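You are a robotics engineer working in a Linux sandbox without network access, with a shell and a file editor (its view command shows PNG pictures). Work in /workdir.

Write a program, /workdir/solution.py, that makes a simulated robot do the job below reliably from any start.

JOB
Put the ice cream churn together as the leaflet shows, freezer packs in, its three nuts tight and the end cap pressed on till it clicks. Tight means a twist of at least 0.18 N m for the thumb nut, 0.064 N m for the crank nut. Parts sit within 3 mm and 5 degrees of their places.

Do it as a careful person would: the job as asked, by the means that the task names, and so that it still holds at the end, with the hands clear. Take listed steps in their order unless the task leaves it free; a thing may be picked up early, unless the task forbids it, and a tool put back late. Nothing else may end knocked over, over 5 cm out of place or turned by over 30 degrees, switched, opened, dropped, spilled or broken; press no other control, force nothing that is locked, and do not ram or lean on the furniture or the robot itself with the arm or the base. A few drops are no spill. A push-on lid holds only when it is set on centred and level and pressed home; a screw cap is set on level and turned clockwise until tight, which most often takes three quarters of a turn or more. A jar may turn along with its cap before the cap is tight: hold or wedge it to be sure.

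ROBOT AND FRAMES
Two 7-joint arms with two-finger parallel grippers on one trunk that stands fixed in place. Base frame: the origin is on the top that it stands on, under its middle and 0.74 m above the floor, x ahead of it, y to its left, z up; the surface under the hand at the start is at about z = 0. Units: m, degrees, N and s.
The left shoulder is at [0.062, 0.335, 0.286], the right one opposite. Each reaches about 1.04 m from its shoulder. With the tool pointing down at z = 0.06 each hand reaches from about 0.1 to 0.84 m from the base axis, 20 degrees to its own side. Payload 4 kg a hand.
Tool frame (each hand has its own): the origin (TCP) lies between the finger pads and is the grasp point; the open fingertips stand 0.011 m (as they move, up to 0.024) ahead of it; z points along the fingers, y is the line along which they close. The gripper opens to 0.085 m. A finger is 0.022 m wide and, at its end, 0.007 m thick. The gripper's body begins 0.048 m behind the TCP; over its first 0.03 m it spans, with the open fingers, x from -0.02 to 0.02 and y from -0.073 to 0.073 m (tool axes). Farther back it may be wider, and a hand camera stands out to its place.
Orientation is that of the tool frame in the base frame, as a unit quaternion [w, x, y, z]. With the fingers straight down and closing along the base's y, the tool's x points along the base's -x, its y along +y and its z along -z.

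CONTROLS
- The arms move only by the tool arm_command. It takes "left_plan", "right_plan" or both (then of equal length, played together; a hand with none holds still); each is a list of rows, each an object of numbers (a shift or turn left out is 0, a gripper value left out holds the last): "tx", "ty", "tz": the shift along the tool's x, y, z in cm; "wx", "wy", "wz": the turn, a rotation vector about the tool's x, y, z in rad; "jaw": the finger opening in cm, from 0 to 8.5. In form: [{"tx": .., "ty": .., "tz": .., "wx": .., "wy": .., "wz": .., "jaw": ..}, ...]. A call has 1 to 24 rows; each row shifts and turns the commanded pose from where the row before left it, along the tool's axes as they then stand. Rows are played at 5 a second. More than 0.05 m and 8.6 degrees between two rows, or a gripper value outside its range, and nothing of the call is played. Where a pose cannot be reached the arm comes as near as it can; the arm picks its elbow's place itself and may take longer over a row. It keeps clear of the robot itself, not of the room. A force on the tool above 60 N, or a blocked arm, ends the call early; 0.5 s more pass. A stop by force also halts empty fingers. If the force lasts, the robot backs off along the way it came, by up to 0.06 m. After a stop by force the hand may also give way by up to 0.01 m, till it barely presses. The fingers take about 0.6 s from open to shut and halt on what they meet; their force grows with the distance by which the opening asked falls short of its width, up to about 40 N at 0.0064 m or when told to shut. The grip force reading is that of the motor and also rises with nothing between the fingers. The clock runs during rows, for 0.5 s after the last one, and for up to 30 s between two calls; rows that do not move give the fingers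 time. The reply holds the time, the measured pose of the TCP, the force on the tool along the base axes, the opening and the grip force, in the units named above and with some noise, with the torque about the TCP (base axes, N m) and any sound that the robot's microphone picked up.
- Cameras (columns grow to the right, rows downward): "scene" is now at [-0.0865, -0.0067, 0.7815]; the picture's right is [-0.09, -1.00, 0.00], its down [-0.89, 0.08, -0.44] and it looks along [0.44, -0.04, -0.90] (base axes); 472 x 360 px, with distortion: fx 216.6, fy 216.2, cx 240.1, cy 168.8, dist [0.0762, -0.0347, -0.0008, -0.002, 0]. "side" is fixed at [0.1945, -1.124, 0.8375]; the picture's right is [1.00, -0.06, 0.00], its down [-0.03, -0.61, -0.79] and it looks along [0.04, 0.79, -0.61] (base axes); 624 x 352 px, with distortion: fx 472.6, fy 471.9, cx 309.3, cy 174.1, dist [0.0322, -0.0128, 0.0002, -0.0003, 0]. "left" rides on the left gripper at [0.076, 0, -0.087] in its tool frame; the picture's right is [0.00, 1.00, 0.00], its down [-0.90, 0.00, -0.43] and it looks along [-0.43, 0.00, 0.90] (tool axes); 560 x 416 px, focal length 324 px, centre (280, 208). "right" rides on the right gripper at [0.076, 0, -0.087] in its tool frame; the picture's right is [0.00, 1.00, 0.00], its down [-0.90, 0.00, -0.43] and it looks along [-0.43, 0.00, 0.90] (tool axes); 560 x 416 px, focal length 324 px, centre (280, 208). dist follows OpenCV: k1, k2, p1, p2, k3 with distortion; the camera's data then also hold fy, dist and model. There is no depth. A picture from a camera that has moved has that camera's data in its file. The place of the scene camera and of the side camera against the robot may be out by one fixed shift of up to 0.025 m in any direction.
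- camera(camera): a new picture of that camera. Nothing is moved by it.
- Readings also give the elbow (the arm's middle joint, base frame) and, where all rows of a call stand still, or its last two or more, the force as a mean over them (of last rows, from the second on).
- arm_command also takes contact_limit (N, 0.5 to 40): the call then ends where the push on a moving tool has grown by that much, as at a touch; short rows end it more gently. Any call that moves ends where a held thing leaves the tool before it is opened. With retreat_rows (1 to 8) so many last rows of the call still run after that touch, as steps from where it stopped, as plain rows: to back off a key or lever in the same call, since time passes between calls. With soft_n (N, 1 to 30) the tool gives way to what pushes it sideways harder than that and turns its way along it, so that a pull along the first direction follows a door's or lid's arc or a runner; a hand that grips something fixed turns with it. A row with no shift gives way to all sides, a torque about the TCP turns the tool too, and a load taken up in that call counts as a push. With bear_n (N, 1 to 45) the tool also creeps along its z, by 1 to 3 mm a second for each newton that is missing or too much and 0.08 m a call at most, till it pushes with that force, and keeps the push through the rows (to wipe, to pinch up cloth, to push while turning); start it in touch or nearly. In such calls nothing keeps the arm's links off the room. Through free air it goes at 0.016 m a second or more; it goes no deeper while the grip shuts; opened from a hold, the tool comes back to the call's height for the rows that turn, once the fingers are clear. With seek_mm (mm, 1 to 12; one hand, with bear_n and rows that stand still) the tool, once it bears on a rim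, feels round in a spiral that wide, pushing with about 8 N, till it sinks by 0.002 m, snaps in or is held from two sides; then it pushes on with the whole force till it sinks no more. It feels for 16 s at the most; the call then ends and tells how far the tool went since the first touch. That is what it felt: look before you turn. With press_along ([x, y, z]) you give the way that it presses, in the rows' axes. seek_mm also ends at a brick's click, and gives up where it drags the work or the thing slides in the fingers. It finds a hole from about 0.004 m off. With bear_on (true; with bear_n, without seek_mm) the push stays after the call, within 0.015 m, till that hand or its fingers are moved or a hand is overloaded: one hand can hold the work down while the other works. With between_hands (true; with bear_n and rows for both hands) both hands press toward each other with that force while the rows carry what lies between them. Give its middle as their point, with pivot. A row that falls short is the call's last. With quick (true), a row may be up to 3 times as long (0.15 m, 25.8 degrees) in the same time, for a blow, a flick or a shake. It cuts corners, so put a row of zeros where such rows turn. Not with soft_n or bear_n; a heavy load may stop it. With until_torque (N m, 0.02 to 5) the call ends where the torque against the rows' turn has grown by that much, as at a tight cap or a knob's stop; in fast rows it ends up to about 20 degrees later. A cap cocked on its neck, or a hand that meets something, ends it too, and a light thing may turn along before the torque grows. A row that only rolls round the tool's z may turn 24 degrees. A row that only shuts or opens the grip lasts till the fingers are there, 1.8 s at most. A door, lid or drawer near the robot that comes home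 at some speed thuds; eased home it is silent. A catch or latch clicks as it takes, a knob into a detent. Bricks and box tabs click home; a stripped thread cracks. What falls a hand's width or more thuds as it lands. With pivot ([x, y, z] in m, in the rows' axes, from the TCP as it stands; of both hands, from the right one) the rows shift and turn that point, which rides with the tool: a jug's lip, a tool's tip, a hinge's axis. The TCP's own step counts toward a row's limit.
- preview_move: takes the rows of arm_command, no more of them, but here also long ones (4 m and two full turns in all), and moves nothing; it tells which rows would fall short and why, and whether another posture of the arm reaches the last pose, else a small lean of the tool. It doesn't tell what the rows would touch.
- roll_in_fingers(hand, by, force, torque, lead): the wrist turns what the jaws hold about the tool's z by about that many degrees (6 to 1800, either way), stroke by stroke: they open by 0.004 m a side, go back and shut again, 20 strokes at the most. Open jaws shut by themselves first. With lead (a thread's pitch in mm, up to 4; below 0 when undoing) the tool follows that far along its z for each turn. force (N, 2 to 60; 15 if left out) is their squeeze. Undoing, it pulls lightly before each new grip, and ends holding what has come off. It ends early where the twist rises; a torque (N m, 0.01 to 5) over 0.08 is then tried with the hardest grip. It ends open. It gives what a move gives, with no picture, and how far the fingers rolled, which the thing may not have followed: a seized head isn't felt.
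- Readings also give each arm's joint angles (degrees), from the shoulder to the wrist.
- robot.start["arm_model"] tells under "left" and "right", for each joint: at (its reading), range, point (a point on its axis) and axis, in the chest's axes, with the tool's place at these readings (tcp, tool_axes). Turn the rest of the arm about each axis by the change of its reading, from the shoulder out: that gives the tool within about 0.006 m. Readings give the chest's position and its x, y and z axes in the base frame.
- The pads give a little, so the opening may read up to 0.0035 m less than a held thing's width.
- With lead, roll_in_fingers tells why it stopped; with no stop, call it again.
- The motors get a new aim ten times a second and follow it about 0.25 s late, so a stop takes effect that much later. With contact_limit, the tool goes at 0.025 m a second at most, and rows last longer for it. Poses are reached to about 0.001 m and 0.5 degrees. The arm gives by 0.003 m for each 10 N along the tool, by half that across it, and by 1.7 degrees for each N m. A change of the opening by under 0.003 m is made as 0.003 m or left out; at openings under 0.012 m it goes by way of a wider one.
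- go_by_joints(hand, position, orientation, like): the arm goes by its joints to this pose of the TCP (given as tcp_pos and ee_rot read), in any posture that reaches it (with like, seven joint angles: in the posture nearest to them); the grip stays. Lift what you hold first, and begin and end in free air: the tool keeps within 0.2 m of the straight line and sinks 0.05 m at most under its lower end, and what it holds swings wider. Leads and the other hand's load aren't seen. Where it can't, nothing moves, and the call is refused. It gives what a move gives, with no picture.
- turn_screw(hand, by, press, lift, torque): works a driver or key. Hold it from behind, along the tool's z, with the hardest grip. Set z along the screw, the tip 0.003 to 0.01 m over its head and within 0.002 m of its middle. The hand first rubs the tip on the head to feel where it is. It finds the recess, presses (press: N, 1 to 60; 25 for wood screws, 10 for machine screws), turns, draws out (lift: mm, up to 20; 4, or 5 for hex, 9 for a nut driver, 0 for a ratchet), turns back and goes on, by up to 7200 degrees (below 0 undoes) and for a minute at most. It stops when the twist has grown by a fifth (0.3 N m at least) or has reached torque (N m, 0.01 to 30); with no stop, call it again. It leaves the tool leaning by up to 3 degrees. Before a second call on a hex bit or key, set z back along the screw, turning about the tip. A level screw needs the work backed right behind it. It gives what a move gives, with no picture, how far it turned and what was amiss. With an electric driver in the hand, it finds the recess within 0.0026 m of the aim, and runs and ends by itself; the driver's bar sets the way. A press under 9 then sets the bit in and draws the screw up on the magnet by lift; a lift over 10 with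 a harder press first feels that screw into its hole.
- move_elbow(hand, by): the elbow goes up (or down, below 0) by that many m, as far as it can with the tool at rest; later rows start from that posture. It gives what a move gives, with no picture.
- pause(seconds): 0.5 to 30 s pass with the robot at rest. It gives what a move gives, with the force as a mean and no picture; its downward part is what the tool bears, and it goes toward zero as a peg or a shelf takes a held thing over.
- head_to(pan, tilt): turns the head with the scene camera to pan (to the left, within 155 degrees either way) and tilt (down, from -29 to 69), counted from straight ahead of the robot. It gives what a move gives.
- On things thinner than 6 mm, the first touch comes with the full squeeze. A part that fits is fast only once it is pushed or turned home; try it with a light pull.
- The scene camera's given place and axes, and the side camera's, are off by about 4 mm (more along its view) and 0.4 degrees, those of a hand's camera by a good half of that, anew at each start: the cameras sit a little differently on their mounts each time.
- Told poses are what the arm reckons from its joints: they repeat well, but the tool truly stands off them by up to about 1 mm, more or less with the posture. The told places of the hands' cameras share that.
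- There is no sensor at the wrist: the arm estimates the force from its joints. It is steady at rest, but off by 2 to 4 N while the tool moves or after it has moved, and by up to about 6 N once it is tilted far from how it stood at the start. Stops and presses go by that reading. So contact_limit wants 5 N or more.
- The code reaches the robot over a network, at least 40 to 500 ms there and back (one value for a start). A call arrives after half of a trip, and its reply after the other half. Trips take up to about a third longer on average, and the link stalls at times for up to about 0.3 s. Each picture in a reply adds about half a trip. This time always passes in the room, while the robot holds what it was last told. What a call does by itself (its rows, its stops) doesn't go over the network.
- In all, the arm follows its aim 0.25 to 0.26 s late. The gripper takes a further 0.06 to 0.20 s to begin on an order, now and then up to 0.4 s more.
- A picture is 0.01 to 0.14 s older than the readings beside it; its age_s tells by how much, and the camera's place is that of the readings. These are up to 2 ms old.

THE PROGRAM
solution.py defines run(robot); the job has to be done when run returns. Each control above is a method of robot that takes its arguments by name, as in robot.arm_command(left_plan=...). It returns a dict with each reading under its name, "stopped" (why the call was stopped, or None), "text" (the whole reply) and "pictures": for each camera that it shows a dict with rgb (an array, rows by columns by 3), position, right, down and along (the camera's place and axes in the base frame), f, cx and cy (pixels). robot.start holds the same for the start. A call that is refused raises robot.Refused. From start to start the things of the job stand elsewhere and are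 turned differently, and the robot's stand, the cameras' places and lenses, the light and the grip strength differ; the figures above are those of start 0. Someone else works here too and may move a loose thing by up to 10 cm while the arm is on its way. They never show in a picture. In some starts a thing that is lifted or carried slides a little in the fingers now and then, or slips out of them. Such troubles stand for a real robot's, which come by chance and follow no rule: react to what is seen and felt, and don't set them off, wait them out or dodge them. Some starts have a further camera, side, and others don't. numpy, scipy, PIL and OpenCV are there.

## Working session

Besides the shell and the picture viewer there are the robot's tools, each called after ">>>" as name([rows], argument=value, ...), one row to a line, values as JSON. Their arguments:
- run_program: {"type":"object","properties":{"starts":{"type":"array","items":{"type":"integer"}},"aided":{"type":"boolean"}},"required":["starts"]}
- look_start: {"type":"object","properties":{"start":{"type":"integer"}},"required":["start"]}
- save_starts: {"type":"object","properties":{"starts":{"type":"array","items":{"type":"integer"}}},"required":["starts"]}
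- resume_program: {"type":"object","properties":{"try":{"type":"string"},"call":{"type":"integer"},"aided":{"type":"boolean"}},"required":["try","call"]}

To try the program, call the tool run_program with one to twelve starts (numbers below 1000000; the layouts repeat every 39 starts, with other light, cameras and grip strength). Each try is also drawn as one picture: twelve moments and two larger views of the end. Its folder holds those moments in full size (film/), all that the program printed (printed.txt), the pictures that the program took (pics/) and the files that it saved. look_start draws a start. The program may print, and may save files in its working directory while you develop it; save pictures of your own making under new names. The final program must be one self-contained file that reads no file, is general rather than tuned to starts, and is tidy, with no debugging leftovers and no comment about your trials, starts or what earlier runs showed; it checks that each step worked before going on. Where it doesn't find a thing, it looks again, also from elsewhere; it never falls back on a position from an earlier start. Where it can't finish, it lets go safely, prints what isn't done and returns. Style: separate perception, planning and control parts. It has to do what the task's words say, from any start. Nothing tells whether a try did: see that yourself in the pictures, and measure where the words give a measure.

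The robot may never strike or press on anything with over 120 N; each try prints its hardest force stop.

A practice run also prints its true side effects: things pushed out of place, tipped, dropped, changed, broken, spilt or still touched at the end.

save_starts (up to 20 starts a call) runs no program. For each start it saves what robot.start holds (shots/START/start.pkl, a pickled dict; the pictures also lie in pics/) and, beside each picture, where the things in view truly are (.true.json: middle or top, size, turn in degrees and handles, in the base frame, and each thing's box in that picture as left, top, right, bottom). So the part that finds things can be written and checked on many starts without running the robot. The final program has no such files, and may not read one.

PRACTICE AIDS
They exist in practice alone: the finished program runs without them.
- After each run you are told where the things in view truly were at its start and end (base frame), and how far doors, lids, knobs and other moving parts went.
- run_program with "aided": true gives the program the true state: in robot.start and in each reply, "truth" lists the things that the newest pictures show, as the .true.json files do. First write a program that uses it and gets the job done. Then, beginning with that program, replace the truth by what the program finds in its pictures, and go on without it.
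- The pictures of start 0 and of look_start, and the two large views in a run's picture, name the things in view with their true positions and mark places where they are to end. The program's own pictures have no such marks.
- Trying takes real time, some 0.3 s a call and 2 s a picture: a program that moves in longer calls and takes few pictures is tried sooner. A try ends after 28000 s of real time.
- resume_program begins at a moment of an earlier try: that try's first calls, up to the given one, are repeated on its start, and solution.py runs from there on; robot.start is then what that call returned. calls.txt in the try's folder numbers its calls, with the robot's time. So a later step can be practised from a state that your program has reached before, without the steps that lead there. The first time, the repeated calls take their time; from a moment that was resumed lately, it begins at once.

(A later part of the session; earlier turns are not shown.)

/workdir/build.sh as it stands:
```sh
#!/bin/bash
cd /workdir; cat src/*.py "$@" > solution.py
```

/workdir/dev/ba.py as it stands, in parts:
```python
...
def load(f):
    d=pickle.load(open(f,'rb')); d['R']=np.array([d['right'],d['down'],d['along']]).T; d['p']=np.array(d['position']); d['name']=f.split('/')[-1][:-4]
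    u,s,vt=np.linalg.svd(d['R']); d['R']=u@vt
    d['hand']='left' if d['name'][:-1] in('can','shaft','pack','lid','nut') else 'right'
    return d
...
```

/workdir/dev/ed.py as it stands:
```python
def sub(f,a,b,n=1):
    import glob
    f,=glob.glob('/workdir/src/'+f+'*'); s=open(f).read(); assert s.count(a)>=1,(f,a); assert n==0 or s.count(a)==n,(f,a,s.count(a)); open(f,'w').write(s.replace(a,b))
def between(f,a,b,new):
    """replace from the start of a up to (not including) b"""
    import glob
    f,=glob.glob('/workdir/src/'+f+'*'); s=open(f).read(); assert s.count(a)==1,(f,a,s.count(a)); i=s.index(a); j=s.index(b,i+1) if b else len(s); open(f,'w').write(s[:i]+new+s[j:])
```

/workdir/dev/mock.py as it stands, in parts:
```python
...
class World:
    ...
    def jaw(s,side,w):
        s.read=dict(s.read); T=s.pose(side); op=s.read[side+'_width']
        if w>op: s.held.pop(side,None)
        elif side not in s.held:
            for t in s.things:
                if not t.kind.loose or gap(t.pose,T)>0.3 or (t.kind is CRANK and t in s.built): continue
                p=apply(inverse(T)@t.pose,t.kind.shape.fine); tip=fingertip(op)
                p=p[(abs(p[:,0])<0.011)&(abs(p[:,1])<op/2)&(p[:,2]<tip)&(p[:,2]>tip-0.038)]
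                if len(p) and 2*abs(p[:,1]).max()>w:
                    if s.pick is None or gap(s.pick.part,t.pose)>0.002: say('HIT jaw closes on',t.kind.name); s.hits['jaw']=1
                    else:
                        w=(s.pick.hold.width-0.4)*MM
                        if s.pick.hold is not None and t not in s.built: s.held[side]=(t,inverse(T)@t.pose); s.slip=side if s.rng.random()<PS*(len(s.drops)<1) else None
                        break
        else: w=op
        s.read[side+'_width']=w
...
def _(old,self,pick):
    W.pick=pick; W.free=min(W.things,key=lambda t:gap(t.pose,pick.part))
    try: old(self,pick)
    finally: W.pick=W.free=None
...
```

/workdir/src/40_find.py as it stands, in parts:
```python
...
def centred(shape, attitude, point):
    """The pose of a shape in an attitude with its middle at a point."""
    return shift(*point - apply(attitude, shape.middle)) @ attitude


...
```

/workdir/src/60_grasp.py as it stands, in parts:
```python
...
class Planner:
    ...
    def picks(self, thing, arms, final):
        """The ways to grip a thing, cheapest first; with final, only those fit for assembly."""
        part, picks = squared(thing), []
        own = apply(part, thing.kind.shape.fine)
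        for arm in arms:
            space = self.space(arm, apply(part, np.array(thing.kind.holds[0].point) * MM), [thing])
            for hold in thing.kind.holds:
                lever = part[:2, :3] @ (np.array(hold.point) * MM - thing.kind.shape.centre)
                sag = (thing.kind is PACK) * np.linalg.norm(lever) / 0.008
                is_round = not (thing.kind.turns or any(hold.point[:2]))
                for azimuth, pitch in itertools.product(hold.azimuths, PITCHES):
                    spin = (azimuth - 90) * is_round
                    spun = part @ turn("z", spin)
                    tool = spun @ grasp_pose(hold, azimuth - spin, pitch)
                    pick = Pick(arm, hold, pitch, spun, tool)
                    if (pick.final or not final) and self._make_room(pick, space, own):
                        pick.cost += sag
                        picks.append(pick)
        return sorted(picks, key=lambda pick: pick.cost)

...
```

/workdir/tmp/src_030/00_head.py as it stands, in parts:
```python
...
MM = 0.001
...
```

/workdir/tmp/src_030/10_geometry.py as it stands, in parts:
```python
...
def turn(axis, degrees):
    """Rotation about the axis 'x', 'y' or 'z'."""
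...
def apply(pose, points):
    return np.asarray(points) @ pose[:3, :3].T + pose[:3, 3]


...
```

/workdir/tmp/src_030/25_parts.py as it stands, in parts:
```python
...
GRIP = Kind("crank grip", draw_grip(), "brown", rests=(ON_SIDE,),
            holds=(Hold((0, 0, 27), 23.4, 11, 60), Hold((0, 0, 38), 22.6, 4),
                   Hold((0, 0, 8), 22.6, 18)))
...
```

```bash
cd /workdir; sed -n '/^def draw_grip/,/^def /p' src/25_parts.py; for s in 147 155; do awk '/^== step/{p=($3==16)} p&&!/refit/{print substr($0,1,150)}' runs/027_start$s/log.txt; done; python - <<'E'
import json,glob
for s in (0,7,19,30,38):
    for f in glob.glob(f'/workdir/shots/{s}/pics/*scene*.true.json')+glob.glob(f'/workdir/shots/{s}/*scene*.true.json'):
        d=json.load(open(f)); L=d if isinstance(d,list) else d.get('things',d)
        for t in L:
            if 'grip' in str(t.get('name','')): print(s,t)
E
```

```text
def draw_grip():
    return Shape().lathe([(5.1, 0), (9.9, 0), (11.7, 15), (11.7, 30), (9.9, 45), (5.6, 45),
                          (5.1, 44), (5.1, 0)], smooth=(2, 3, 7)).finish(0.7)


def draw_dome(hole, radius, shoulder, top, height):
== step 16 crank grip call 454 t 1343 real 2166 rss 250
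  plan right [530.2 -441.1 11.5] pitch 75 hold 2 cost 7.22 to [513.1 -425.2 11.7] tilt 90 2.6s
  update v79 crank grip True [0.1 -0.5 1.0][2.4 2.5 -0.9] tilt 93.2 score 0.651
  plan right [530.2 -441.9 11.5] pitch 75 hold 2 cost 6.67 to [518.1 -459.1 11.7] tilt 90 5.5s
  close right w 22
  grip 462 w 22 [-0.7 -0.3 0.8][0.2 -0.0 -0.1]
  inhand v80 [0.4 -0.0 -1.2][-0.1 -0.9 -0.0] sup 0.79 214
  plan right [530.0 -440.0 11.6] pitch -60 hold 0 cost 9.3 final 0.2s
  update v81 crank grip True [-1.1 -1.6 0.2][-1.5 0.8 0.6] tilt 91.7 score 0.796
  update v82 crank grip True [-0.6 -0.8 -0.9][5.8 3.9 0.1] tilt 87.2 score 0.819
  plan right [529.4 -440.8 11.8] pitch 60 hold 0 cost 7.4 final 0.2s
  update v83 crank grip False [0.0 0.0 0.0][0.0 0.0 0.0] tilt 87.2 score 0.819
  update v84 crank grip True [-0.7 -0.3 -0.6][-1.4 -4.5 -0.5] tilt 86 score 0.656
  plan right [528.8 -441.1 11.7] pitch 60 hold 0 cost 7.07 final 0.2s
  close right w 23.7
  grip 486 w 23.7 [-0.2 -0.4 0.1][-0.2 -0.2 0.2]
  inhand v85 [0.9 0.0 -1.3][0.0 1.1 -0.0] sup 0.795 185
  # 494 arm_ r {'contact_limit': 7} F [2.1 1.9 2.5]  stopped in row 8 (right hand): the force on the tool changed by as much as was asked; the command
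  lower True short -0.506 [0.9 0.7 -0.5][0.2 0.1 -0.0]
  measure v86 crank grip [-0.2 -0.4 2.1][-0.0 1.0 -0.0] sup 0.82 122
== step 16 crank grip call 496 t 1453 real 2406 rss 259
  plan right [530.7 -473.3 11.6] pitch -60 hold 0 cost 7.59 final 0.3s
  update v93 crank grip True [-0.1 3.1 0.4][-2.4 -1.8 2.8] tilt 91.3 score 0.717
  update v94 crank grip True [-0.4 2.1 -0.9][-2.8 0.7 0.9] tilt 88.7 score 0.707
  plan right [530.3 -471.5 11.2] pitch -52 hold 0 cost 7.93 final 0.3s
  close right w 23.5
  grip 508 w 23.5 [0.1 -0.4 0.5][0.1 0.1 0.0]
  # 509 arm_ r {} F [0.4 0.8 -1.3]  stopped in row 4 (right hand): the held thing left the tool; the commanded pose is now the measured one
  TROUBLE 509 v94 the crank grip slipped out of the fingers
  found v98 crank grip [536.4 -501.9 11.7] tilt 90.7 0.702
== step 16 crank grip call 520 t 1506 real 2453 rss 259
  plan right [536.4 -501.9 11.7] pitch 60 hold 0 cost 8.23 final 0.3s
  update v99 crank grip True [-0.5 1.2 1.1][0.6 -2.6 -0.2] tilt 93.3 score 0.74
  update v100 crank grip True [0.4 1.7 0.2][0.1 -2.5 -0.0] tilt 93 score 0.716
  plan right [536.9 -500.2 11.0] pitch 60 hold 0 cost 8.57 final 0.2s
  close right w 23.2
  grip 530 w 23.2 [-0.9 -0.7 0.8][-0.3 -0.3 -0.0]
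  REFUSED go_by_joints it found no way there; nothing moved
  TROUBLE 532 v100 the right arm refused a move: it found no way there; nothing moved
  preview every row is in reach
  preview every row is in reach
  inhand v101 [2.3 -0.2 3.5][0.1 1.2 -0.0] sup 0.714 163
  # 542 arm_ r {'contact_limit': 7} F [-2.8 -1.3 2.8]  stopped in row 8 (right hand): the force on the tool changed by as much as was asked; the comma
  lower True short -0.878 [1.2 0.3 -0.9][0.1 0.2 -0.0]
  measure v102 crank grip [-0.6 0.1 -0.1][-0.5 1.8 0.0] sup 0.78 116
0 {'name': 'crank grip', 'centre': [0.435, -0.425, 0.031], 'size': [0.024, 0.023, 0.045], 'yaw': 34.0, 'tilt': 0, 'foot_top_z': [0.008, 0.053], 'box': [328, 125, 337, 135]}
7 {'name': 'crank grip', 'centre': [0.341, -0.348, 0.011], 'size': [0.024, 0.023, 0.045], 'yaw': 178.0, 'tilt': 95, 'foot_top_z': [-0.002, 0.025], 'box': [371, 176, 387, 185]}
19 {'name': 'crank grip', 'centre': [0.499, -0.096, 0.011], 'size': [0.024, 0.023, 0.045], 'yaw': -84.0, 'tilt': 95, 'foot_top_z': [-0.007, 0.029], 'box': [330, 169, 338, 180]}
30 {'name': 'crank grip', 'centre': [0.53, -0.443, 0.011], 'size': [0.024, 0.023, 0.045], 'yaw': -95.0, 'tilt': 95, 'foot_top_z': [-0.007, 0.029], 'box': [353, 105, 362, 117]}
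38 {'name': 'crank grip', 'centre': [0.531, -0.471, 0.011], 'size': [0.024, 0.023, 0.045], 'yaw': 98.0, 'tilt': 95, 'foot_top_z': [-0.007, 0.029], 'box': [335, 122, 344, 132]}
```

```bash
cd /workdir/dev; export OMP_NUM_THREADS=1 OPENBLAS_NUM_THREADS=1; python - <<'E'
from ed import *
sub('60','''        own = apply(part, thing.kind.shape.fine)
        for arm in arms:
            space = self.space(arm, apply(part, np.array(thing.kind.holds[0].point) * MM), [thing])
''','''        own, ends = apply(part, thing.kind.shape.fine), [part]
        if thing.kind is GRIP:
            ends.append(centred(thing.kind.shape, part @ turn("y", 180), thing.middle))
        for arm, part in itertools.product(arms, ends):
            space = self.space(arm, apply(part, np.array(thing.kind.holds[0].point) * MM), [thing])
''')
sub('60','''        """The ways to grip a thing, cheapest first; with final, only those fit for assembly."""
''','''        """The ways to grip a thing, cheapest first; with final, only those fit for assembly.

        Either end of the crank grip may serve as its top.
        """
''')
E
sed -n '/^def centred/,/^def /p' ../src/*.py; sed -i 's/if s.pick is None or gap(s.pick.part,t.pose)>0.002:/if s.pick is None or np.linalg.norm(apply(s.pick.part,t.kind.shape.middle)-t.middle)>0.002:/; s/W.pick=pick; W.free=min(W.things,key=lambda t:gap(t.pose,pick.part))/W.pick=pick; W.free=min(W.things,key=lambda t:np.linalg.norm(apply(pick.part,t.kind.shape.middle)-t.middle))/' mock.py
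```

```text
def centred(shape, attitude, point):
    """The pose of a shape in an attitude with its middle at a point."""
    return shift(*point - apply(attitude, shape.middle)) @ attitude


def guess_poses(kind, evidence, spot, level):
```

```bash
cd /workdir/dev; export OMP_NUM_THREADS=1 OPENBLAS_NUM_THREADS=1; (timeout 500 python mock.py -v 7 19 > ../tmp/mA.txt 2>&1 &); timeout 500 python mock.py -v 30 38 > ../tmp/mB.txt 2>&1; sleep 5; grep -h -A4 "== crank grip" ../tmp/m[AB].txt; grep -hv "^ \|^==" ../tmp/m[AB].txt; cd ..; awk 'length>100' src/*.py; ./build.sh dev/trace.py; rm -rf tmp/src_031; cp -r src tmp/src_031
```

```text
== crank grip
    plan right [ 339 -350   12] tilt 89 pitch 45 hold 0 cost 7.8 final 0.5s
    plan right [ 339 -350   12] tilt 89 pitch 45 hold 0 cost 7.3 final 0.4s
== crank nut
    plan left [ 223 -298   17] tilt 0 pitch 0 hold 0 cost 1.3 final 0.2s
--
== crank grip
    plan left [499 -95  11] tilt 90 pitch 60 hold 0 cost 9.1 final 0.4s
    plan left [499 -95  11] tilt 90 pitch 60 hold 0 cost 8.3 final 0.4s
== crank nut
    plan left [ 307 -128   17] tilt 0 pitch 0 hold 0 cost 0.8 final 0.2s
--
== crank grip
    plan right [ 531 -443   12] tilt 91 pitch -60 hold 1 cost 9.3 to [ 530 -440    0] tilt 0 2.1s
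    plan right [ 531 -443   12] tilt 91 pitch -60 hold 1 cost 9.0 to [ 530 -440    0] tilt 0 2.1s
    plan right [ 530 -440   22] tilt 0 pitch 0 hold 0 cost 1.0 final 0.9s
    plan right [ 530 -440   22] tilt 0 pitch 0 hold 0 cost 0.4 final 0.9s
--
== crank grip
    plan right [ 530 -472   12] tilt 90 pitch -30 hold 0 cost 9.6 final 0.6s
    plan right [ 530 -472   12] tilt 90 pitch -30 hold 0 cost 9.5 final 0.6s
== crank nut
    plan right [ 196 -478   13] tilt 21 pitch 0 hold 0 cost 1.5 final 0.2s
fails 0 of 2 runs; cpu [42, 41]
fails 0 of 2 runs; cpu [69, 45]
```

>>> run_program(starts=[163,175,186,194,157,168,172,177,181,183,185,191])

```text
start 163: the program ran to its end; ended at 1521 s after 519 calls; force stops 0; side effects: none; picture: runs/031_start163/film.png
truly, at the start (base frame, m): churn tub middle [0.289, 0.11, 0.084], turned -90.0 degrees; cream can middle [0.415, 0.5, 0.067], turned 94.0 degrees; dasher shaft middle [0.462, 0.3, 0.101], turned -90.0 degrees; paddle middle [0.193, -0.154, 0.022], turned -40.0 degrees; paddle middle [0.349, -0.148, 0.022], turned -157.0 degrees; paddle middle [0.445, -0.312, 0.022], turned -27.0 degrees; can lid middle [0.043, 0.443, 0.011], turned 93.0 degrees; freezer pack middle [0.22, 0.3, 0.063], turned -90.0 degrees; freezer pack middle [0.428, 0.225, 0.055], turned 147.0 degrees; freezer pack middle [0.409, 0.387, 0.063], turned 141.0 degrees; freezer pack middle [0.4, 0.3, 0.063], turned -90.0 degrees; bridge middle [0.34, -0.065, 0.022], turned 0.0 degrees; bushing middle [0.225, -0.235, 0.017], turned -90.0 degrees; crank middle [0.481, -0.202, 0.04], turned -115.0 degrees; crank grip middle [0.341, -0.348, 0.011], turned 178.0 degrees; thumb nut middle [0.225, 0.5, 0.015], turned -90.0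 degrees
truly, at the end (base frame, m): churn tub middle [0.289, 0.11, 0.084], turned -90.0 degrees; cream can middle [0.288, 0.11, 0.071], turned 20.0 degrees; dasher shaft middle [0.289, 0.11, 0.107], turned -149.0 degrees; paddle middle [0.288, 0.11, 0.077], turned -56.0 degrees; paddle middle [0.288, 0.11, 0.049], turned -148.0 degrees; paddle middle [0.289, 0.11, 0.105], turned 34.0 degrees; can lid middle [0.289, 0.11, 0.135], turned 47.0 degrees; freezer pack middle [0.333, 0.153, 0.067], turned -45.0 degrees; freezer pack middle [0.244, 0.153, 0.067], turned 45.0 degrees; freezer pack middle [0.332, 0.065, 0.067], turned 45.0 degrees; freezer pack middle [0.245, 0.065, 0.067], turned 136.0 degrees; bridge middle [0.289, 0.109, 0.153], turned 90.0 degrees; bushing middle [0.289, 0.109, 0.158], turned -51.0 degrees; crank middle [0.307, 0.08, 0.198], turned -59.0 degrees; crank grip middle [0.325, 0.05, 0.197], turned 88.0 degrees; thumb nut middle [0.289, 0.006, 0.164], turned -169.0 degrees
1 troubles

start 175: the program ran to its end; ended at 1479 s after 500 calls; force stops 0; side effects: none; picture: runs/031_start175/film.png
truly, at the start (base frame, m): churn tub middle [0.314, 0.271, 0.084], turned -4.0 degrees; cream can middle [0.412, 0.639, 0.067], turned -133.0 degrees; dasher shaft middle [0.469, 0.453, 0.101], turned -89.0 degrees; paddle middle [0.187, -0.026, 0.022], turned 135.0 degrees; paddle middle [0.315, 0.017, 0.022], turned -44.0 degrees; paddle middle [0.415, 0.019, 0.022], turned -44.0 degrees; can lid middle [0.038, 0.498, 0.011], turned 57.0 degrees; freezer pack middle [0.227, 0.451, 0.063], turned -89.0 degrees; freezer pack middle [0.431, 0.533, 0.063], turned -131.0 degrees; freezer pack middle [0.347, 0.452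, 0.063], turned -89.0 degrees; freezer pack middle [0.334, 0.527, 0.063], turned -128.0 degrees; bridge middle [0.314, 0.112, 0.022], turned 1.0 degrees; bushing middle [0.261, -0.122, 0.017], turned -29.0 degrees; crank middle [0.368, -0.067, 0.04], turned 176.0 degrees; crank grip middle [0.499, -0.096, 0.011], turned -84.0 degrees; thumb nut middle [0.301, 0.657, 0.015], turned -36.0 degrees
truly, at the end (base frame, m): churn tub middle [0.315, 0.271, 0.084], turned -3.0 degrees; cream can middle [0.315, 0.272, 0.071], turned 150.0 degrees; dasher shaft middle [0.316, 0.272, 0.107], turned -135.0 degrees; paddle middle [0.316, 0.272, 0.105], turned -139.0 degrees; paddle middle [0.315, 0.272, 0.049], turned -49.0 degrees; paddle middle [0.315, 0.272, 0.077], turned 41.0 degrees; can lid middle [0.316, 0.272, 0.135], turned 23.0 degrees; freezer pack middle [0.274, 0.317, 0.067], turned -138.0 degrees; freezer pack middle [0.362, 0.313, 0.067], turned -48.0 degrees; freezer pack middle [0.269, 0.229, 0.067], turned 132.0 degrees; freezer pack middle [0.357, 0.225, 0.067], turned -138.0 degrees; bridge middle [0.316, 0.272, 0.153], turned -3.0 degrees; bushing middle [0.316, 0.272, 0.158], turned 27.0 degrees; crank middle [0.341, 0.247, 0.198], turned -45.0 degrees; crank grip middle [0.365, 0.224, 0.197], turned 174.0 degrees; thumb nut middle [0.419, 0.266, 0.164], turned -151.0 degrees
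1 troubles

start 186: the program ran to its end; ended at 1709 s after 607 calls; force stops 0; side effects: none; picture: runs/031_start186/film.png
truly, at the start (base frame, m): churn tub middle [0.275, -0.045, 0.084], turned -91.0 degrees; cream can middle [0.476, 0.348, 0.067], turned -150.0 degrees; dasher shaft middle [0.462, 0.15, 0.101], turned -90.0 degrees; paddle middle [0.185, -0.328, 0.021], turned 58.0 degrees; paddle middle [0.373, -0.303, 0.022], turned 111.0 degrees; paddle middle [0.481, -0.364, 0.022], turned 103.0 degrees; can lid middle [0.28, 0.26, 0.019], turned -90.0 degrees; freezer pack middle [0.117, 0.104, 0.011], turned 104.0 degrees; freezer pack middle [0.28, 0.15, 0.063], turned -90.0 degrees; freezer pack middle [0.451, 0.066, 0.055], turned -66.0 degrees; freezer pack middle [0.361, 0.246, 0.063], turned 111.0 degrees; bridge middle [0.34, -0.215, 0.022], turned 0.0 degrees; bushing middle [0.237, -0.445, 0.017], turned -84.0 degrees; crank middle [0.319, -0.397, 0.04], turned 0.0 degrees; crank grip middle [0.53, -0.443, 0.011], turned -95.0 degrees; thumb nut middle [0.18, 0.338, 0.009], turned -10.0 degrees
truly, at the end (base frame, m): churn tub middle [0.275, -0.045, 0.084], turned -91.0 degrees; cream can middle [0.274, -0.044, 0.071], turned 148.0 degrees; dasher shaft middle [0.275, -0.044, 0.107], turned -163.0 degrees; paddle middle [0.275, -0.044, 0.105], turned 13.0 degrees; paddle middle [0.274, -0.044, 0.077], turned -167.0 degrees; paddle middle [0.274, -0.044, 0.049], turned -167.0 degrees; can lid middle [0.275, -0.044, 0.135], turned -107.0 degrees; freezer pack middle [0.32, -0.002, 0.067], turned -46.0 degrees; freezer pack middle [0.23, -0.087, 0.067], turned -46.0 degrees; freezer pack middle [0.232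, 0.001, 0.067], turned -136.0 degrees; freezer pack middle [0.318, -0.09, 0.067], turned 43.0 degrees; bridge middle [0.274, -0.044, 0.153], turned -91.0 degrees; bushing middle [0.275, -0.044, 0.158], turned -151.0 degrees; crank middle [0.285, -0.077, 0.198], turned -73.0 degrees; crank grip middle [0.295, -0.11, 0.197], turned 142.0 degrees; thumb nut middle [0.272, -0.149, 0.164], turned -137.0 degrees
0 troubles

start 194: the program ran to its end; ended at 1607 s after 513 calls; force stops 0; side effects: none; picture: runs/031_start194/film.png
truly, at the start (base frame, m): churn tub middle [0.271, -0.042, 0.084], turned -84.0 degrees; cream can middle [0.391, 0.317, 0.067], turned 171.0 degrees; dasher shaft middle [0.461, 0.152, 0.101], turned -88.0 degrees; paddle middle [0.222, -0.32, 0.022], turned 165.0 degrees; paddle middle [0.34, -0.31, 0.022], turned -45.0 degrees; paddle middle [0.511, -0.339, 0.019], turned 134.0 degrees; can lid middle [0.179, 0.24, 0.018], turned -163.0 degrees; freezer pack middle [0.219, 0.145, 0.063], turned -88.0 degrees; freezer pack middle [0.279, 0.147, 0.063], turned -88.0 degrees; freezer pack middle [0.448, 0.024, 0.027], turned 95.0 degrees; freezer pack middle [0.449, 0.217, 0.063], turned 50.0 degrees; bridge middle [0.34, -0.215, 0.022], turned 0.0 degrees; bushing middle [0.404, -0.474, 0.012], turned -132.0 degrees; crank middle [0.319, -0.397, 0.04], turned 0.0 degrees; crank grip middle [0.531, -0.47, 0.011], turned 98.0 degrees; thumb nut middle [0.19, 0.342, 0.015], turned 20.0 degrees
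truly, at the end (base frame, m): churn tub middle [0.271, -0.042, 0.084], turned -84.0 degrees; cream can middle [0.27, -0.043, 0.071], turned 115.0 degrees; dasher shaft middle [0.271, -0.042, 0.107], turned -164.0 degrees; paddle middle [0.27, -0.043, 0.049], turned -168.0 degrees; paddle middle [0.271, -0.042, 0.105], turned 12.0 degrees; paddle middle [0.27, -0.042, 0.077], turned -168.0 degrees; can lid middle [0.271, -0.042, 0.135], turned -114.0 degrees; freezer pack middle [0.232, -0.09, 0.067], turned -39.0 degrees; freezer pack middle [0.223, -0.004, 0.067], turned -129.0 degrees; freezer pack middle [0.31, 0.006, 0.067], turned 141.0 degrees; freezer pack middle [0.319, -0.081, 0.067], turned 51.0 degrees; bridge middle [0.271, -0.041, 0.153], turned 96.0 degrees; bushing middle [0.271, -0.042, 0.158], turned 127.0 degrees; crank middle [0.304, -0.032, 0.198], turned 16.0 degrees; crank grip middle [0.337, -0.022, 0.197], turned 6.0 degrees; thumb nut middle [0.26, 0.061, 0.164], turned -12.0 degrees
2 troubles

start 157: the program ran to its end; ended at 1491 s after 735 calls; force stops 0; side effects: ch nut0 on the floor; picture: runs/031_start157/film.png
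truly, at the start (base frame, m): churn tub middle [0.278, 0.102, 0.084], turned -89.0 degrees; cream can middle [0.466, 0.427, 0.067], turned 151.0 degrees; dasher shaft middle [0.462, 0.3, 0.101], turned -90.0 degrees; paddle middle [0.24, -0.16, 0.022], turned -45.0 degrees; paddle middle [0.34, -0.16, 0.022], turned -45.0 degrees; paddle middle [0.44, -0.16, 0.022], turned -45.0 degrees; can lid middle [0.28, 0.41, 0.019], turned -90.0 degrees; freezer pack middle [0.22, 0.3, 0.063], turned -90.0 degrees; freezer pack middle [0.28, 0.3, 0.063], turned -90.0 degrees; freezer pack middle [0.34, 0.3, 0.063], turned -90.0 degrees; freezer pack middle [0.327, 0.492, 0.063], turned -166.0 degrees; bridge middle [0.34, -0.065, 0.022], turned 0.0 degrees; bushing middle [0.225, -0.235, 0.017], turned -90.0 degrees; crank middle [0.312, -0.326, 0.038], turned -22.0 degrees; crank grip middle [0.469, -0.286, 0.031], turned -90.0 degrees; thumb nut middle [0.09, 0.441, 0.007], turned 93.0 degrees
truly, at the end (base frame, m): churn tub middle [0.277, 0.104, 0.084], turned -90.0 degrees; cream can middle [0.278, 0.104, 0.071], turned 92.0 degrees; dasher shaft middle [0.278, 0.105, 0.107], turned -163.0 degrees; paddle middle [0.278, 0.105, 0.105], turned -72.0 degrees; paddle middle [0.278, 0.105, 0.077], turned -73.0 degrees; paddle middle [0.278, 0.105, 0.049], turned -70.0 degrees; can lid middle [0.278, 0.105, 0.135], turned -106.0 degrees; freezer pack middle [0.32, 0.147, 0.067], turned -45.0 degrees; freezer pack middle [0.321, 0.06, 0.067], turned -134.0 degrees; freezer pack middle [0.234, 0.148, 0.067], turned -135.0 degrees; freezer pack middle [0.233, 0.061, 0.067], turned 136.0 degrees; bridge middle [0.278, 0.104, 0.153], turned 90.0 degrees; bushing middle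 [0.225, -0.235, 0.017], turned -90.0 degrees; crank middle [0.312, -0.327, 0.038], turned -22.0 degrees; crank grip middle [0.469, -0.286, 0.031], turned -89.0 degrees; thumb nut middle [-0.761, -0.232, -0.727], turned 59.0 degrees
Stopped, because the thumb nut is nowhere to be seen. Not fitted: thumb nut, bushing, crank, crank grip, crank nut, end cap.
10 troubles

start 168: the program ran to its end; ended at 1553 s after 469 calls; force stops 0; side effects: none; picture: runs/031_start168/film.png
truly, at the start (base frame, m): churn tub middle [0.293, 0.154, 0.084], turned -87.0 degrees; cream can middle [0.489, 0.528, 0.067], turned 11.0 degrees; dasher shaft middle [0.474, 0.358, 0.101], turned -88.0 degrees; paddle middle [0.207, -0.098, 0.022], turned 169.0 degrees; paddle middle [0.372, -0.131, 0.022], turned -14.0 degrees; paddle middle [0.48, -0.126, 0.022], turned -78.0 degrees; can lid middle [0.288, 0.462, 0.019], turned -88.0 degrees; freezer pack middle [0.232, 0.35, 0.063], turned -88.0 degrees; freezer pack middle [0.292, 0.352, 0.063], turned -88.0 degrees; freezer pack middle [0.439, 0.234, 0.055], turned 54.0 degrees; freezer pack middle [0.412, 0.356, 0.063], turned -88.0 degrees; bridge middle [0.34, -0.015, 0.022], turned 0.0 degrees; bushing middle [0.239, -0.2, 0.017], turned 38.0 degrees; crank middle [0.229, -0.251, 0.04], turned -174.0 degrees; crank grip middle [0.478, -0.213, 0.031], turned 87.0 degrees; thumb nut middle [0.043, 0.44, 0.007], turned 46.0 degrees
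truly, at the end (base frame, m): churn tub middle [0.293, 0.153, 0.084], turned -87.0 degrees; cream can middle [0.292, 0.153, 0.071], turned -46.0 degrees; dasher shaft middle [0.293, 0.154, 0.107], turned -143.0 degrees; paddle middle [0.293, 0.153, 0.105], turned -143.0 degrees; paddle middle [0.293, 0.154, 0.077], turned 38.0 degrees; paddle middle [0.293, 0.154, 0.049], turned -53.0 degrees; can lid middle [0.293, 0.153, 0.135], turned -146.0 degrees; freezer pack middle [0.251, 0.106, 0.067], turned 138.0 degrees; freezer pack middle [0.247, 0.195, 0.067], turned -132.0 degrees; freezer pack middle [0.339, 0.111, 0.067], turned 48.0 degrees; freezer pack middle [0.334, 0.199, 0.067], turned -43.0 degrees; bridge middle [0.293, 0.154, 0.153], turned -87.0 degrees; bushing middle [0.293, 0.153, 0.158], turned 98.0 degrees; crank middle [0.314, 0.126, 0.198], turned -53.0 degrees; crank grip middle [0.335, 0.098, 0.197], turned 94.0 degrees; thumb nut middle [0.288, 0.257, 0.164], turned -38.0 degrees
0 troubles

start 172: the program ran to its end; ended at 1533 s after 512 calls; force stops 0; side effects: none; picture: runs/031_start172/film.png
truly, at the start (base frame, m): churn tub middle [0.275, 0.255, 0.084], turned 12.0 degrees; cream can middle [0.434, 0.548, 0.067], turned 74.0 degrees; dasher shaft middle [0.462, 0.45, 0.101], turned -90.0 degrees; paddle middle [0.181, -0.026, 0.021], turned -83.0 degrees; paddle middle [0.34, -0.01, 0.022], turned -45.0 degrees; paddle middle [0.489, -0.024, 0.022], turned -140.0 degrees; can lid middle [0.097, 0.472, 0.011], turned 15.0 degrees; freezer pack middle [0.22, 0.45, 0.063], turned -90.0 degrees; freezer pack middle [0.28, 0.45, 0.063], turned -90.0 degrees; freezer pack middle [0.34, 0.45, 0.063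], turned -90.0 degrees; freezer pack middle [0.429, 0.657, 0.063], turned 89.0 degrees; bridge middle [0.34, 0.085, 0.022], turned 0.0 degrees; bushing middle [0.192, 0.102, 0.017], turned -19.0 degrees; crank middle [0.319, -0.097, 0.04], turned 0.0 degrees; crank grip middle [0.449, -0.112, 0.031], turned -61.0 degrees; thumb nut middle [0.285, 0.65, 0.015], turned -90.0 degrees
truly, at the end (base frame, m): churn tub middle [0.275, 0.255, 0.084], turned 12.0 degrees; cream can middle [0.274, 0.255, 0.071], turned -65.0 degrees; dasher shaft middle [0.274, 0.255, 0.107], turned -134.0 degrees; paddle middle [0.274, 0.255, 0.105], turned -139.0 degrees; paddle middle [0.274, 0.255, 0.077], turned -49.0 degrees; paddle middle [0.274, 0.255, 0.049], turned -139.0 degrees; can lid middle [0.275, 0.255, 0.135], turned 88.0 degrees; freezer pack middle [0.326, 0.221, 0.067], turned -123.0 degrees; freezer pack middle [0.224, 0.288, 0.067], turned -123.0 degrees; freezer pack middle [0.24, 0.203, 0.067], turned 147.0 degrees; freezer pack middle [0.309, 0.306, 0.067], turned -34.0 degrees; bridge middle [0.275, 0.255, 0.153], turned 12.0 degrees; bushing middle [0.275, 0.255, 0.158], turned -18.0 degrees; crank middle [0.299, 0.231, 0.198], turned -44.0 degrees; crank grip middle [0.325, 0.208, 0.197], turned -6.0 degrees; thumb nut middle [0.173, 0.234, 0.164], turned -38.0 degrees
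0 troubles

start 177: the program ran to its end; ended at 1692 s after 527 calls; force stops 0; side effects: none; picture: runs/031_start177/film.png
truly, at the start (base frame, m): churn tub middle [0.299, -0.034, 0.084], turned -93.0 degrees; cream can middle [0.501, 0.285, 0.066], turned -2.0 degrees; dasher shaft middle [0.462, 0.15, 0.101], turned -90.0 degrees; paddle middle [0.179, -0.304, 0.02], turned -140.0 degrees; paddle middle [0.399, -0.294, 0.022], turned -90.0 degrees; paddle middle [0.497, -0.361, 0.021], turned -81.0 degrees; can lid middle [0.172, 0.245, 0.017], turned 104.0 degrees; freezer pack middle [0.22, 0.15, 0.063], turned -90.0 degrees; freezer pack middle [0.454, 0.072, 0.055], turned -6.0 degrees; freezer pack middle [0.339, 0.254, 0.063], turned 119.0 degrees; freezer pack middle [0.394, 0.344, 0.063], turned -84.0 degrees; bridge middle [0.34, -0.215, 0.022], turned 0.0 degrees; bushing middle [0.282, -0.33, 0.017], turned -118.0 degrees; crank middle [0.319, -0.397, 0.04], turned 0.0 degrees; crank grip middle [0.197, -0.478, 0.023], turned 126.0 degrees; thumb nut middle [0.225, 0.35, 0.015], turned -90.0 degrees
truly, at the end (base frame, m): churn tub middle [0.3, -0.034, 0.084], turned -93.0 degrees; cream can middle [0.3, -0.035, 0.071], turned -50.0 degrees; dasher shaft middle [0.3, -0.034, 0.107], turned -89.0 degrees; paddle middle [0.3, -0.034, 0.105], turned 178.0 degrees; paddle middle [0.3, -0.034, 0.077], turned -90.0 degrees; paddle middle [0.3, -0.034, 0.049], turned -90.0 degrees; can lid middle [0.3, -0.034, 0.135], turned 146.0 degrees; freezer pack middle [0.255, -0.076, 0.067], turned 132.0 degrees; freezer pack middle [0.257, 0.012, 0.067], turned 43.0 degrees; freezer pack middle [0.341, -0.08, 0.067],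 turned 42.0 degrees; freezer pack middle [0.346, 0.008, 0.067], turned -47.0 degrees; bridge middle [0.3, -0.034, 0.153], turned -93.0 degrees; bushing middle [0.299, -0.033, 0.158], turned -92.0 degrees; crank middle [0.299, 0.002, 0.198], turned 91.0 degrees; crank grip middle [0.298, 0.037, 0.196], turned 114.0 degrees; thumb nut middle [0.295, -0.138, 0.164], turned -167.0 degrees
1 troubles

start 181: the program ran to its end; ended at 1512 s after 516 calls; force stops 0; side effects: none; picture: runs/031_start181/film.png
truly, at the start (base frame, m): churn tub middle [0.293, -0.132, 0.084], turned -91.0 degrees; cream can middle [0.481, 0.22, 0.067], turned 143.0 degrees; dasher shaft middle [0.462, 0.05, 0.101], turned -90.0 degrees; paddle middle [0.188, -0.4, 0.022], turned 156.0 degrees; paddle middle [0.302, -0.452, 0.022], turned 83.0 degrees; paddle middle [0.425, -0.394, 0.022], turned -173.0 degrees; can lid middle [0.22, 0.16, 0.019], turned -148.0 degrees; freezer pack middle [0.22, 0.05, 0.063], turned -90.0 degrees; freezer pack middle [0.443, -0.067, 0.027], turned 93.0 degrees; freezer pack middle [0.339, 0.254, 0.063], turned 12.0 degrees; freezer pack middle [0.392, 0.114, 0.063], turned -49.0 degrees; bridge middle [0.341, -0.314, 0.022], turned -3.0 degrees; bushing middle [0.18, -0.294, 0.012], turned 48.0 degrees; crank middle [0.218, -0.547, 0.04], turned 22.0 degrees; crank grip middle [0.419, -0.553, 0.031], turned -167.0 degrees; thumb nut middle [0.115, 0.235, 0.007], turned -90.0 degrees
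truly, at the end (base frame, m): churn tub middle [0.293, -0.132, 0.084], turned -90.0 degrees; cream can middle [0.293, -0.133, 0.071], turned 174.0 degrees; dasher shaft middle [0.293, -0.133, 0.107], turned -108.0 degrees; paddle middle [0.293, -0.133, 0.105], turned 156.0 degrees; paddle middle [0.293, -0.133, 0.077], turned 161.0 degrees; paddle middle [0.292, -0.133, 0.049], turned -112.0 degrees; can lid middle [0.293, -0.132, 0.135], turned -178.0 degrees; freezer pack middle [0.337, -0.177, 0.067], turned 44.0 degrees; freezer pack middle [0.337, -0.089, 0.067], turned 134.0 degrees; freezer pack middle [0.25, -0.176, 0.067], turned -45.0 degrees; freezer pack middle [0.249, -0.089, 0.067], turned -136.0 degrees; bridge middle [0.293, -0.133, 0.153], turned 89.0 degrees; bushing middle [0.293, -0.132, 0.158], turned -35.0 degrees; crank middle [0.303, -0.1, 0.198], turned 72.0 degrees; crank grip middle [0.314, -0.067, 0.197], turned -106.0 degrees; thumb nut middle [0.292, -0.236, 0.164], turned -144.0 degrees
2 troubles

start 183: the program ran to its end; ended at 1589 s after 537 calls; force stops 0; side effects: none; picture: runs/031_start183/film.png
truly, at the start (base frame, m): churn tub middle [0.282, 0.256, 0.084], turned -95.0 degrees; cream can middle [0.473, 0.595, 0.067], turned 125.0 degrees; dasher shaft middle [0.462, 0.45, 0.101], turned -90.0 degrees; paddle middle [0.217, -0.046, 0.022], turned -36.0 degrees; paddle middle [0.316, -0.031, 0.022], turned -36.0 degrees; paddle middle [0.415, -0.016, 0.022], turned -36.0 degrees; can lid middle [0.084, 0.513, 0.011], turned 56.0 degrees; freezer pack middle [0.22, 0.45, 0.063], turned -90.0 degrees; freezer pack middle [0.357, 0.495, 0.063], turned 173.0 degrees; freezer pack middle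 [0.376, 0.552, 0.063], turned 104.0 degrees; freezer pack middle [0.311, 0.55, 0.063], turned -61.0 degrees; bridge middle [0.302, 0.063, 0.022], turned 9.0 degrees; bushing middle [0.214, -0.123, 0.017], turned -81.0 degrees; crank middle [0.308, -0.12, 0.04], turned 9.0 degrees; crank grip middle [0.462, -0.099, 0.031], turned 117.0 degrees; crank nut middle [0.177, -0.174, 0.014], turned 37.0 degrees
truly, at the end (base frame, m): churn tub middle [0.283, 0.257, 0.084], turned -94.0 degrees; cream can middle [0.282, 0.257, 0.071], turned 0.0 degrees; dasher shaft middle [0.283, 0.257, 0.107], turned -137.0 degrees; paddle middle [0.283, 0.257, 0.105], turned 41.0 degrees; paddle middle [0.282, 0.257, 0.049], turned 42.0 degrees; paddle middle [0.283, 0.257, 0.077], turned -49.0 degrees; can lid middle [0.283, 0.257, 0.135], turned 36.0 degrees; freezer pack middle [0.33, 0.298, 0.067], turned -49.0 degrees; freezer pack middle [0.242, 0.303, 0.067], turned 41.0 degrees; freezer pack middle [0.236, 0.216, 0.067], turned -49.0 degrees; freezer pack middle [0.323, 0.21, 0.067], turned -140.0 degrees; bridge middle [0.283, 0.256, 0.153], turned 86.0 degrees; bushing middle [0.283, 0.256, 0.158], turned -34.0 degrees; crank middle [0.307, 0.231, 0.198], turned -47.0 degrees; crank grip middle [0.331, 0.206, 0.196], turned 133.0 degrees; thumb nut middle [0.275, 0.153, 0.164], turned 159.0 degrees
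3 troubles

start 185: the program ran to its end; ended at 1744 s after 570 calls; force stops 0; side effects: none; picture: runs/031_start185/film.png
truly, at the start (base frame, m): churn tub middle [0.253, -0.06, 0.084], turned -4.0 degrees; cream can middle [0.383, 0.317, 0.067], turned 20.0 degrees; dasher shaft middle [0.471, 0.163, 0.101], turned -88.0 degrees; paddle middle [0.327, -0.444, 0.022], turned -4.0 degrees; paddle middle [0.34, -0.31, 0.022], turned -45.0 degrees; paddle middle [0.44, -0.31, 0.022], turned -45.0 degrees; can lid middle [0.247, 0.261, 0.019], turned -135.0 degrees; freezer pack middle [0.229, 0.154, 0.063], turned -88.0 degrees; freezer pack middle [0.289, 0.156, 0.063], turned -88.0 degrees; freezer pack middle [0.349, 0.158, 0.063], turned -88.0 degrees; freezer pack middle [0.45, 0.064, 0.055], turned -116.0 degrees; bridge middle [0.34, -0.215, 0.022], turned 0.0 degrees; bushing middle [0.192, -0.205, 0.017], turned -77.0 degrees; crank middle [0.511, -0.503, 0.01], turned 37.0 degrees; crank grip middle [0.177, -0.46, 0.023], turned 165.0 degrees; thumb nut middle [0.226, 0.354, 0.015], turned -88.0 degrees
truly, at the end (base frame, m): churn tub middle [0.254, -0.06, 0.084], turned -4.0 degrees; cream can middle [0.253, -0.06, 0.071], turned -44.0 degrees; dasher shaft middle [0.253, -0.059, 0.107], turned -160.0 degrees; paddle middle [0.253, -0.059, 0.077], turned 113.0 degrees; paddle middle [0.253, -0.059, 0.105], turned 24.0 degrees; paddle middle [0.253, -0.06, 0.049], turned 23.0 degrees; can lid middle [0.254, -0.06, 0.135], turned -154.0 degrees; freezer pack middle [0.301, -0.019, 0.067], turned -49.0 degrees; freezer pack middle [0.295, -0.107, 0.067], turned -139.0 degrees; freezer pack middle [0.213, -0.012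, 0.067], turned -139.0 degrees; freezer pack middle [0.206, -0.1, 0.067], turned 131.0 degrees; bridge middle [0.253, -0.059, 0.153], turned -4.0 degrees; bushing middle [0.254, -0.059, 0.158], turned -64.0 degrees; crank middle [0.286, -0.047, 0.198], turned 20.0 degrees; crank grip middle [0.318, -0.035, 0.197], turned -72.0 degrees; thumb nut middle [0.15, -0.052, 0.164], turned 163.0 degrees
1 troubles

start 191: the program ran to its end; ended at 1492 s after 496 calls; force stops 0; side effects: none; picture: runs/031_start191/film.png
truly, at the start (base frame, m): churn tub middle [0.255, 0.199, 0.084], turned -91.0 degrees; cream can middle [0.365, 0.582, 0.067], turned 19.0 degrees; dasher shaft middle [0.412, 0.4, 0.101], turned -90.0 degrees; paddle middle [0.203, -0.059, 0.022], turned -45.0 degrees; paddle middle [0.432, -0.197, 0.022], turned -96.0 degrees; paddle middle [0.383, -0.054, 0.022], turned 125.0 degrees; can lid middle [-0.004, 0.481, 0.011], turned -167.0 degrees; freezer pack middle [0.17, 0.4, 0.063], turned -90.0 degrees; freezer pack middle [0.23, 0.4, 0.063], turned -90.0 degrees; freezer pack middle [0.29, 0.4, 0.063], turned -90.0 degrees; freezer pack middle [0.35, 0.4, 0.063], turned -90.0 degrees; bridge middle [0.303, 0.036, 0.022], turned 0.0 degrees; bushing middle [0.188, -0.134, 0.017], turned -90.0 degrees; crank middle [0.309, -0.198, 0.04], turned -82.0 degrees; crank grip middle [0.36, -0.183, 0.031], turned 49.0 degrees; thumb nut middle [0.126, 0.59, 0.007], turned 83.0 degrees
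truly, at the end (base frame, m): churn tub middle [0.255, 0.198, 0.084], turned -91.0 degrees; cream can middle [0.254, 0.198, 0.071], turned -119.0 degrees; dasher shaft middle [0.255, 0.198, 0.107], turned -141.0 degrees; paddle middle [0.255, 0.198, 0.077], turned -54.0 degrees; paddle middle [0.255, 0.198, 0.105], turned -57.0 degrees; paddle middle [0.254, 0.198, 0.049], turned 124.0 degrees; can lid middle [0.255, 0.198, 0.135], turned 112.0 degrees; freezer pack middle [0.299, 0.241, 0.067], turned -45.0 degrees; freezer pack middle [0.299, 0.154, 0.067], turned -135.0 degrees; freezer pack middle [0.211, 0.154, 0.067], turned 134.0 degrees; freezer pack middle [0.213, 0.242, 0.067], turned -135.0 degrees; bridge middle [0.255, 0.199, 0.153], turned -91.0 degrees; bushing middle [0.256, 0.199, 0.158], turned -61.0 degrees; crank middle [0.283, 0.221, 0.198], turned 39.0 degrees; crank grip middle [0.309, 0.243, 0.196], turned 96.0 degrees; thumb nut middle [0.254, 0.094, 0.164], turned -126.0 degrees
0 troubles
```

```bash
cd /workdir; for r in runs/031_*; do echo "-- $r"; awk '/^== step/{st=$3" "$4} /TROUBLE/{print st": "substr($0,1,140)}' $r/log.txt | head -5; done; awk '/^== step 12/{p=1} p&&!/refit/{print substr($0,1,200)}' runs/031_start157/log.txt | head -50; ls runs/031_start157 | grep -v "^v[0-9]\|^state"; df -h /workdir | tail -1
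```

```text
-- runs/031_start157
5 paddle:   TROUBLE 115 v25 the left hand missed its grip
12 thumb:   TROUBLE 298 v52 the thumb nut slipped out of the fingers
13 thumb:   TROUBLE 365 v67 the thumb nut slipped out of the fingers
13 thumb:   TROUBLE 382 v73 the thumb nut is not where it was
13 thumb:   TROUBLE 405 v79 the thumb nut slipped out of the fingers
-- runs/031_start163
3 paddle:   TROUBLE 80 v20 the left hand missed its grip
-- runs/031_start168
-- runs/031_start172
-- runs/031_start175
3 paddle:   TROUBLE 77 v19 the left hand missed its grip
-- runs/031_start177
12 thumb:   TROUBLE 282 v48 the thumb nut slipped out of the fingers
-- runs/031_start181
18 end:   TROUBLE 479 v84 the right hand missed its grip
18 end:   TROUBLE 484 v86 the end cap is not where it was
-- runs/031_start183
3 paddle:   TROUBLE 81 v20 the left hand missed its grip
8 freezer:   TROUBLE 188 v37 the freezer pack slipped out of the fingers
9 freezer:   TROUBLE 227 v45 the freezer pack slipped out of the fingers
-- runs/031_start185
1 can:   TROUBLE 36 v13 the can slipped out of the fingers
-- runs/031_start186
-- runs/031_start191
-- runs/031_start194
10 freezer:   TROUBLE 222 v42 the right arm refused a move: it found no way there; nothing moved
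16 crank:   TROUBLE 420 v76 the right arm refused a move: it found no way there; nothing moved
== step 12 thumb nut call 287 t 568 real 853 rss 207
  plan left [238.8 488.8 17.0] pitch 0 hold 0 cost 2.33 final 0.3s
  update v52 thumb nut True [1.6 0.1 -2.0][2.9 -5.9 -0.0] tilt 5.03e-05 score 0.888
  plan left [239.7 488.5 15.0] pitch -10 hold 0 cost 2.35 to [330.0 480.0 8.0] tilt 0 1.1s
  close left w 26.1
  grip 296 w 26.1 [0.4 -0.4 0.0][-0.2 0.3 0.4]
  # 298 go_b l {} F [-0.6 -1.1 0.6]  stopped (left hand): the held thing left the tool; the commanded pose is now the measured one
  TROUBLE 298 v52 the thumb nut slipped out of the fingers
  swing left [-31.2 29.2 0.0 120.7 -1.9 40.3 -7.9] [-30.2 29.1 0.0 121.0 -2.7 40.1 -7.9]
  found v56 thumb nut [315.9 484.9 15.0] tilt 3.51e-05 0.865
== step 12 thumb nut call 308 t 607 real 888 rss 207
  plan left [315.9 484.9 15.0] pitch 0 hold 0 cost 1.01 final 0.3s
  update v57 thumb nut True [0.5 -0.5 0.0][-0.0 -0.0 0.0] tilt 4.07e-05 score 0.886
  plan left [316.4 484.3 15.0] pitch 0 hold 0 cost 0.836 final 0.2s
  close left w 25.7
  grip 315 w 25.7 [-0.0 -0.2 -0.0][0.0 0.0 -0.4]
  inhand v58 [-1.2 0.0 1.1][0.0 -0.8 0.0] sup 0.772 144
  # 323 arm_ l {'contact_limit': 7} F [-0.3 -2.2 0.4]  stopped in row 4 (left hand): the force on the tool changed by as much as was asked; the commanded pose now lies on the row's line, as far along 
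  lower True short 4.8 [-0.5 0.0 4.8][-0.1 -0.2 -0.0]
  inhand v59 [-0.1 -0.1 -0.3][0.0 -0.3 0.0] sup 0.743 133
  press 5 False [-0.5 -1.1 -3.8][-0.5 0.2 -87.6] [-0.7 -6.5 2.3]
  roll (540 False) True [-0.7 -0.7 -2.7][0.3 -0.2 -0.4] z 183 t 691
  roll (540 False) True [-1.3 0.2 -1.6][-0.1 -0.3 -0.1] z 183 t 739
  roll (540 False) True [-0.7 0.3 -1.7][-0.0 -0.1 0.3] z 182 t 787
  # 339 roll l {'by': 540, 'force': 15, 'torque': 0.22, 'lead': 1.0} F [0.5 -2.8 -0.4]  fingers rolled: 353.0|strokes: 5|stopped: the twist at the wrist rose to the torque asked for
  roll (353 True) True [-0.9 -0.3 -1.7][-0.4 -0.2 -12.9] z 183 t 828
  # 342 roll l {'by': 60, 'force': 15, 'torque': 0.29700000000000004, 'lead': 1.0} F [1.7 -2.0 0.7]  fingers rolled: 2.0|strokes: 2|stopped: the twist at the wrist rose to the torque asked for
  roll (2 True) True [-0.5 0.0 0.0][-0.0 0.5 -6.9] z 184 t 842
  measure v64 thumb nut [-0.2 0.3 -0.8][0.0 -0.2 0.0] sup 0.779 107
== step 13 thumb nut call 344 t 844 real 1436 rss 250
  plan left [89.0 441.7 7.0] pitch -38 hold 0 cost 5.88 to [330.0 480.0 8.0] tilt 0 0.9s
  update v65 thumb nut True [0.4 -1.4 0.0][0.0 -0.0 -0.0] tilt 6.32e-05 score 0.86
  plan left [89.4 440.3 7.0] pitch -38 hold 0 cost 5.73 to [330.0 480.0 8.0] tilt 0 0.9s
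  close left w 26.1
  grip 350 w 26.1 [0.7 0.0 -0.1][0.1 0.2 -0.1]
  inhand v66 [-0.5 0.1 0.3][0.0 -0.3 0.0] sup 0.803 140
  # 355 arm_ l {'contact_limit': 7} F [-0.8 -0.1 3.5]  stopped in row 6 (left hand): the force on the tool changed by as much as was asked; the commanded pose now lies on the row's line, as far along 
  plan left [330.0 480.0 15.0] pitch 0 hold 0 cost 0.971 final 0.2s
  update v67 thumb nut True [0.6 0.6 0.0][-0.0 -0.0 -0.0] tilt 1.58e-05 score 0.901
  plan left [330.6 480.6 15.0] pitch 0 hold 0 cost 0.696 final 0.2s
  close left w 25.1
  grip 363 w 25.1 [0.1 -0.1 -0.3][0.1 -0.1 0.1]
  # 365 go_b l {} F [0.8 -1.2 0.2]  heard: thud|stopped (left hand): the held thing left the tool; the commanded pose is now the measured one
  TROUBLE 365 v67 the thumb nut slipped out of the fingers
  swing left [17.1 18.5 0.0 114.2 0.3 47.2 3.6] [57.3 16.5 0.0 101.2 0.1 62.2 2.6]
  found v71 thumb nut [389.7 128.4 6.9] tilt 180 0.884
== step 13 thumb nut call 375 t 898 real 1499 rss 250
  plan left [389.7 128.4 6.9] pitch 150 hold 0 cost 15.2 to [393.5 433.9 22.9] tilt 90 18.9s
  update v72 thumb nut False [0.0 0.0 0.0][0.0 0.0 0.0] tilt 180 score 0.884
  update v73 thumb nut False [0.0 0.0 0.0][0.0 0.0 0.0] tilt 180 score 0.884
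calls.txt
film
film.png
log.txt
pics
printed.txt
solution.py
/dev/vda        252G   16G   66G  20% /
```

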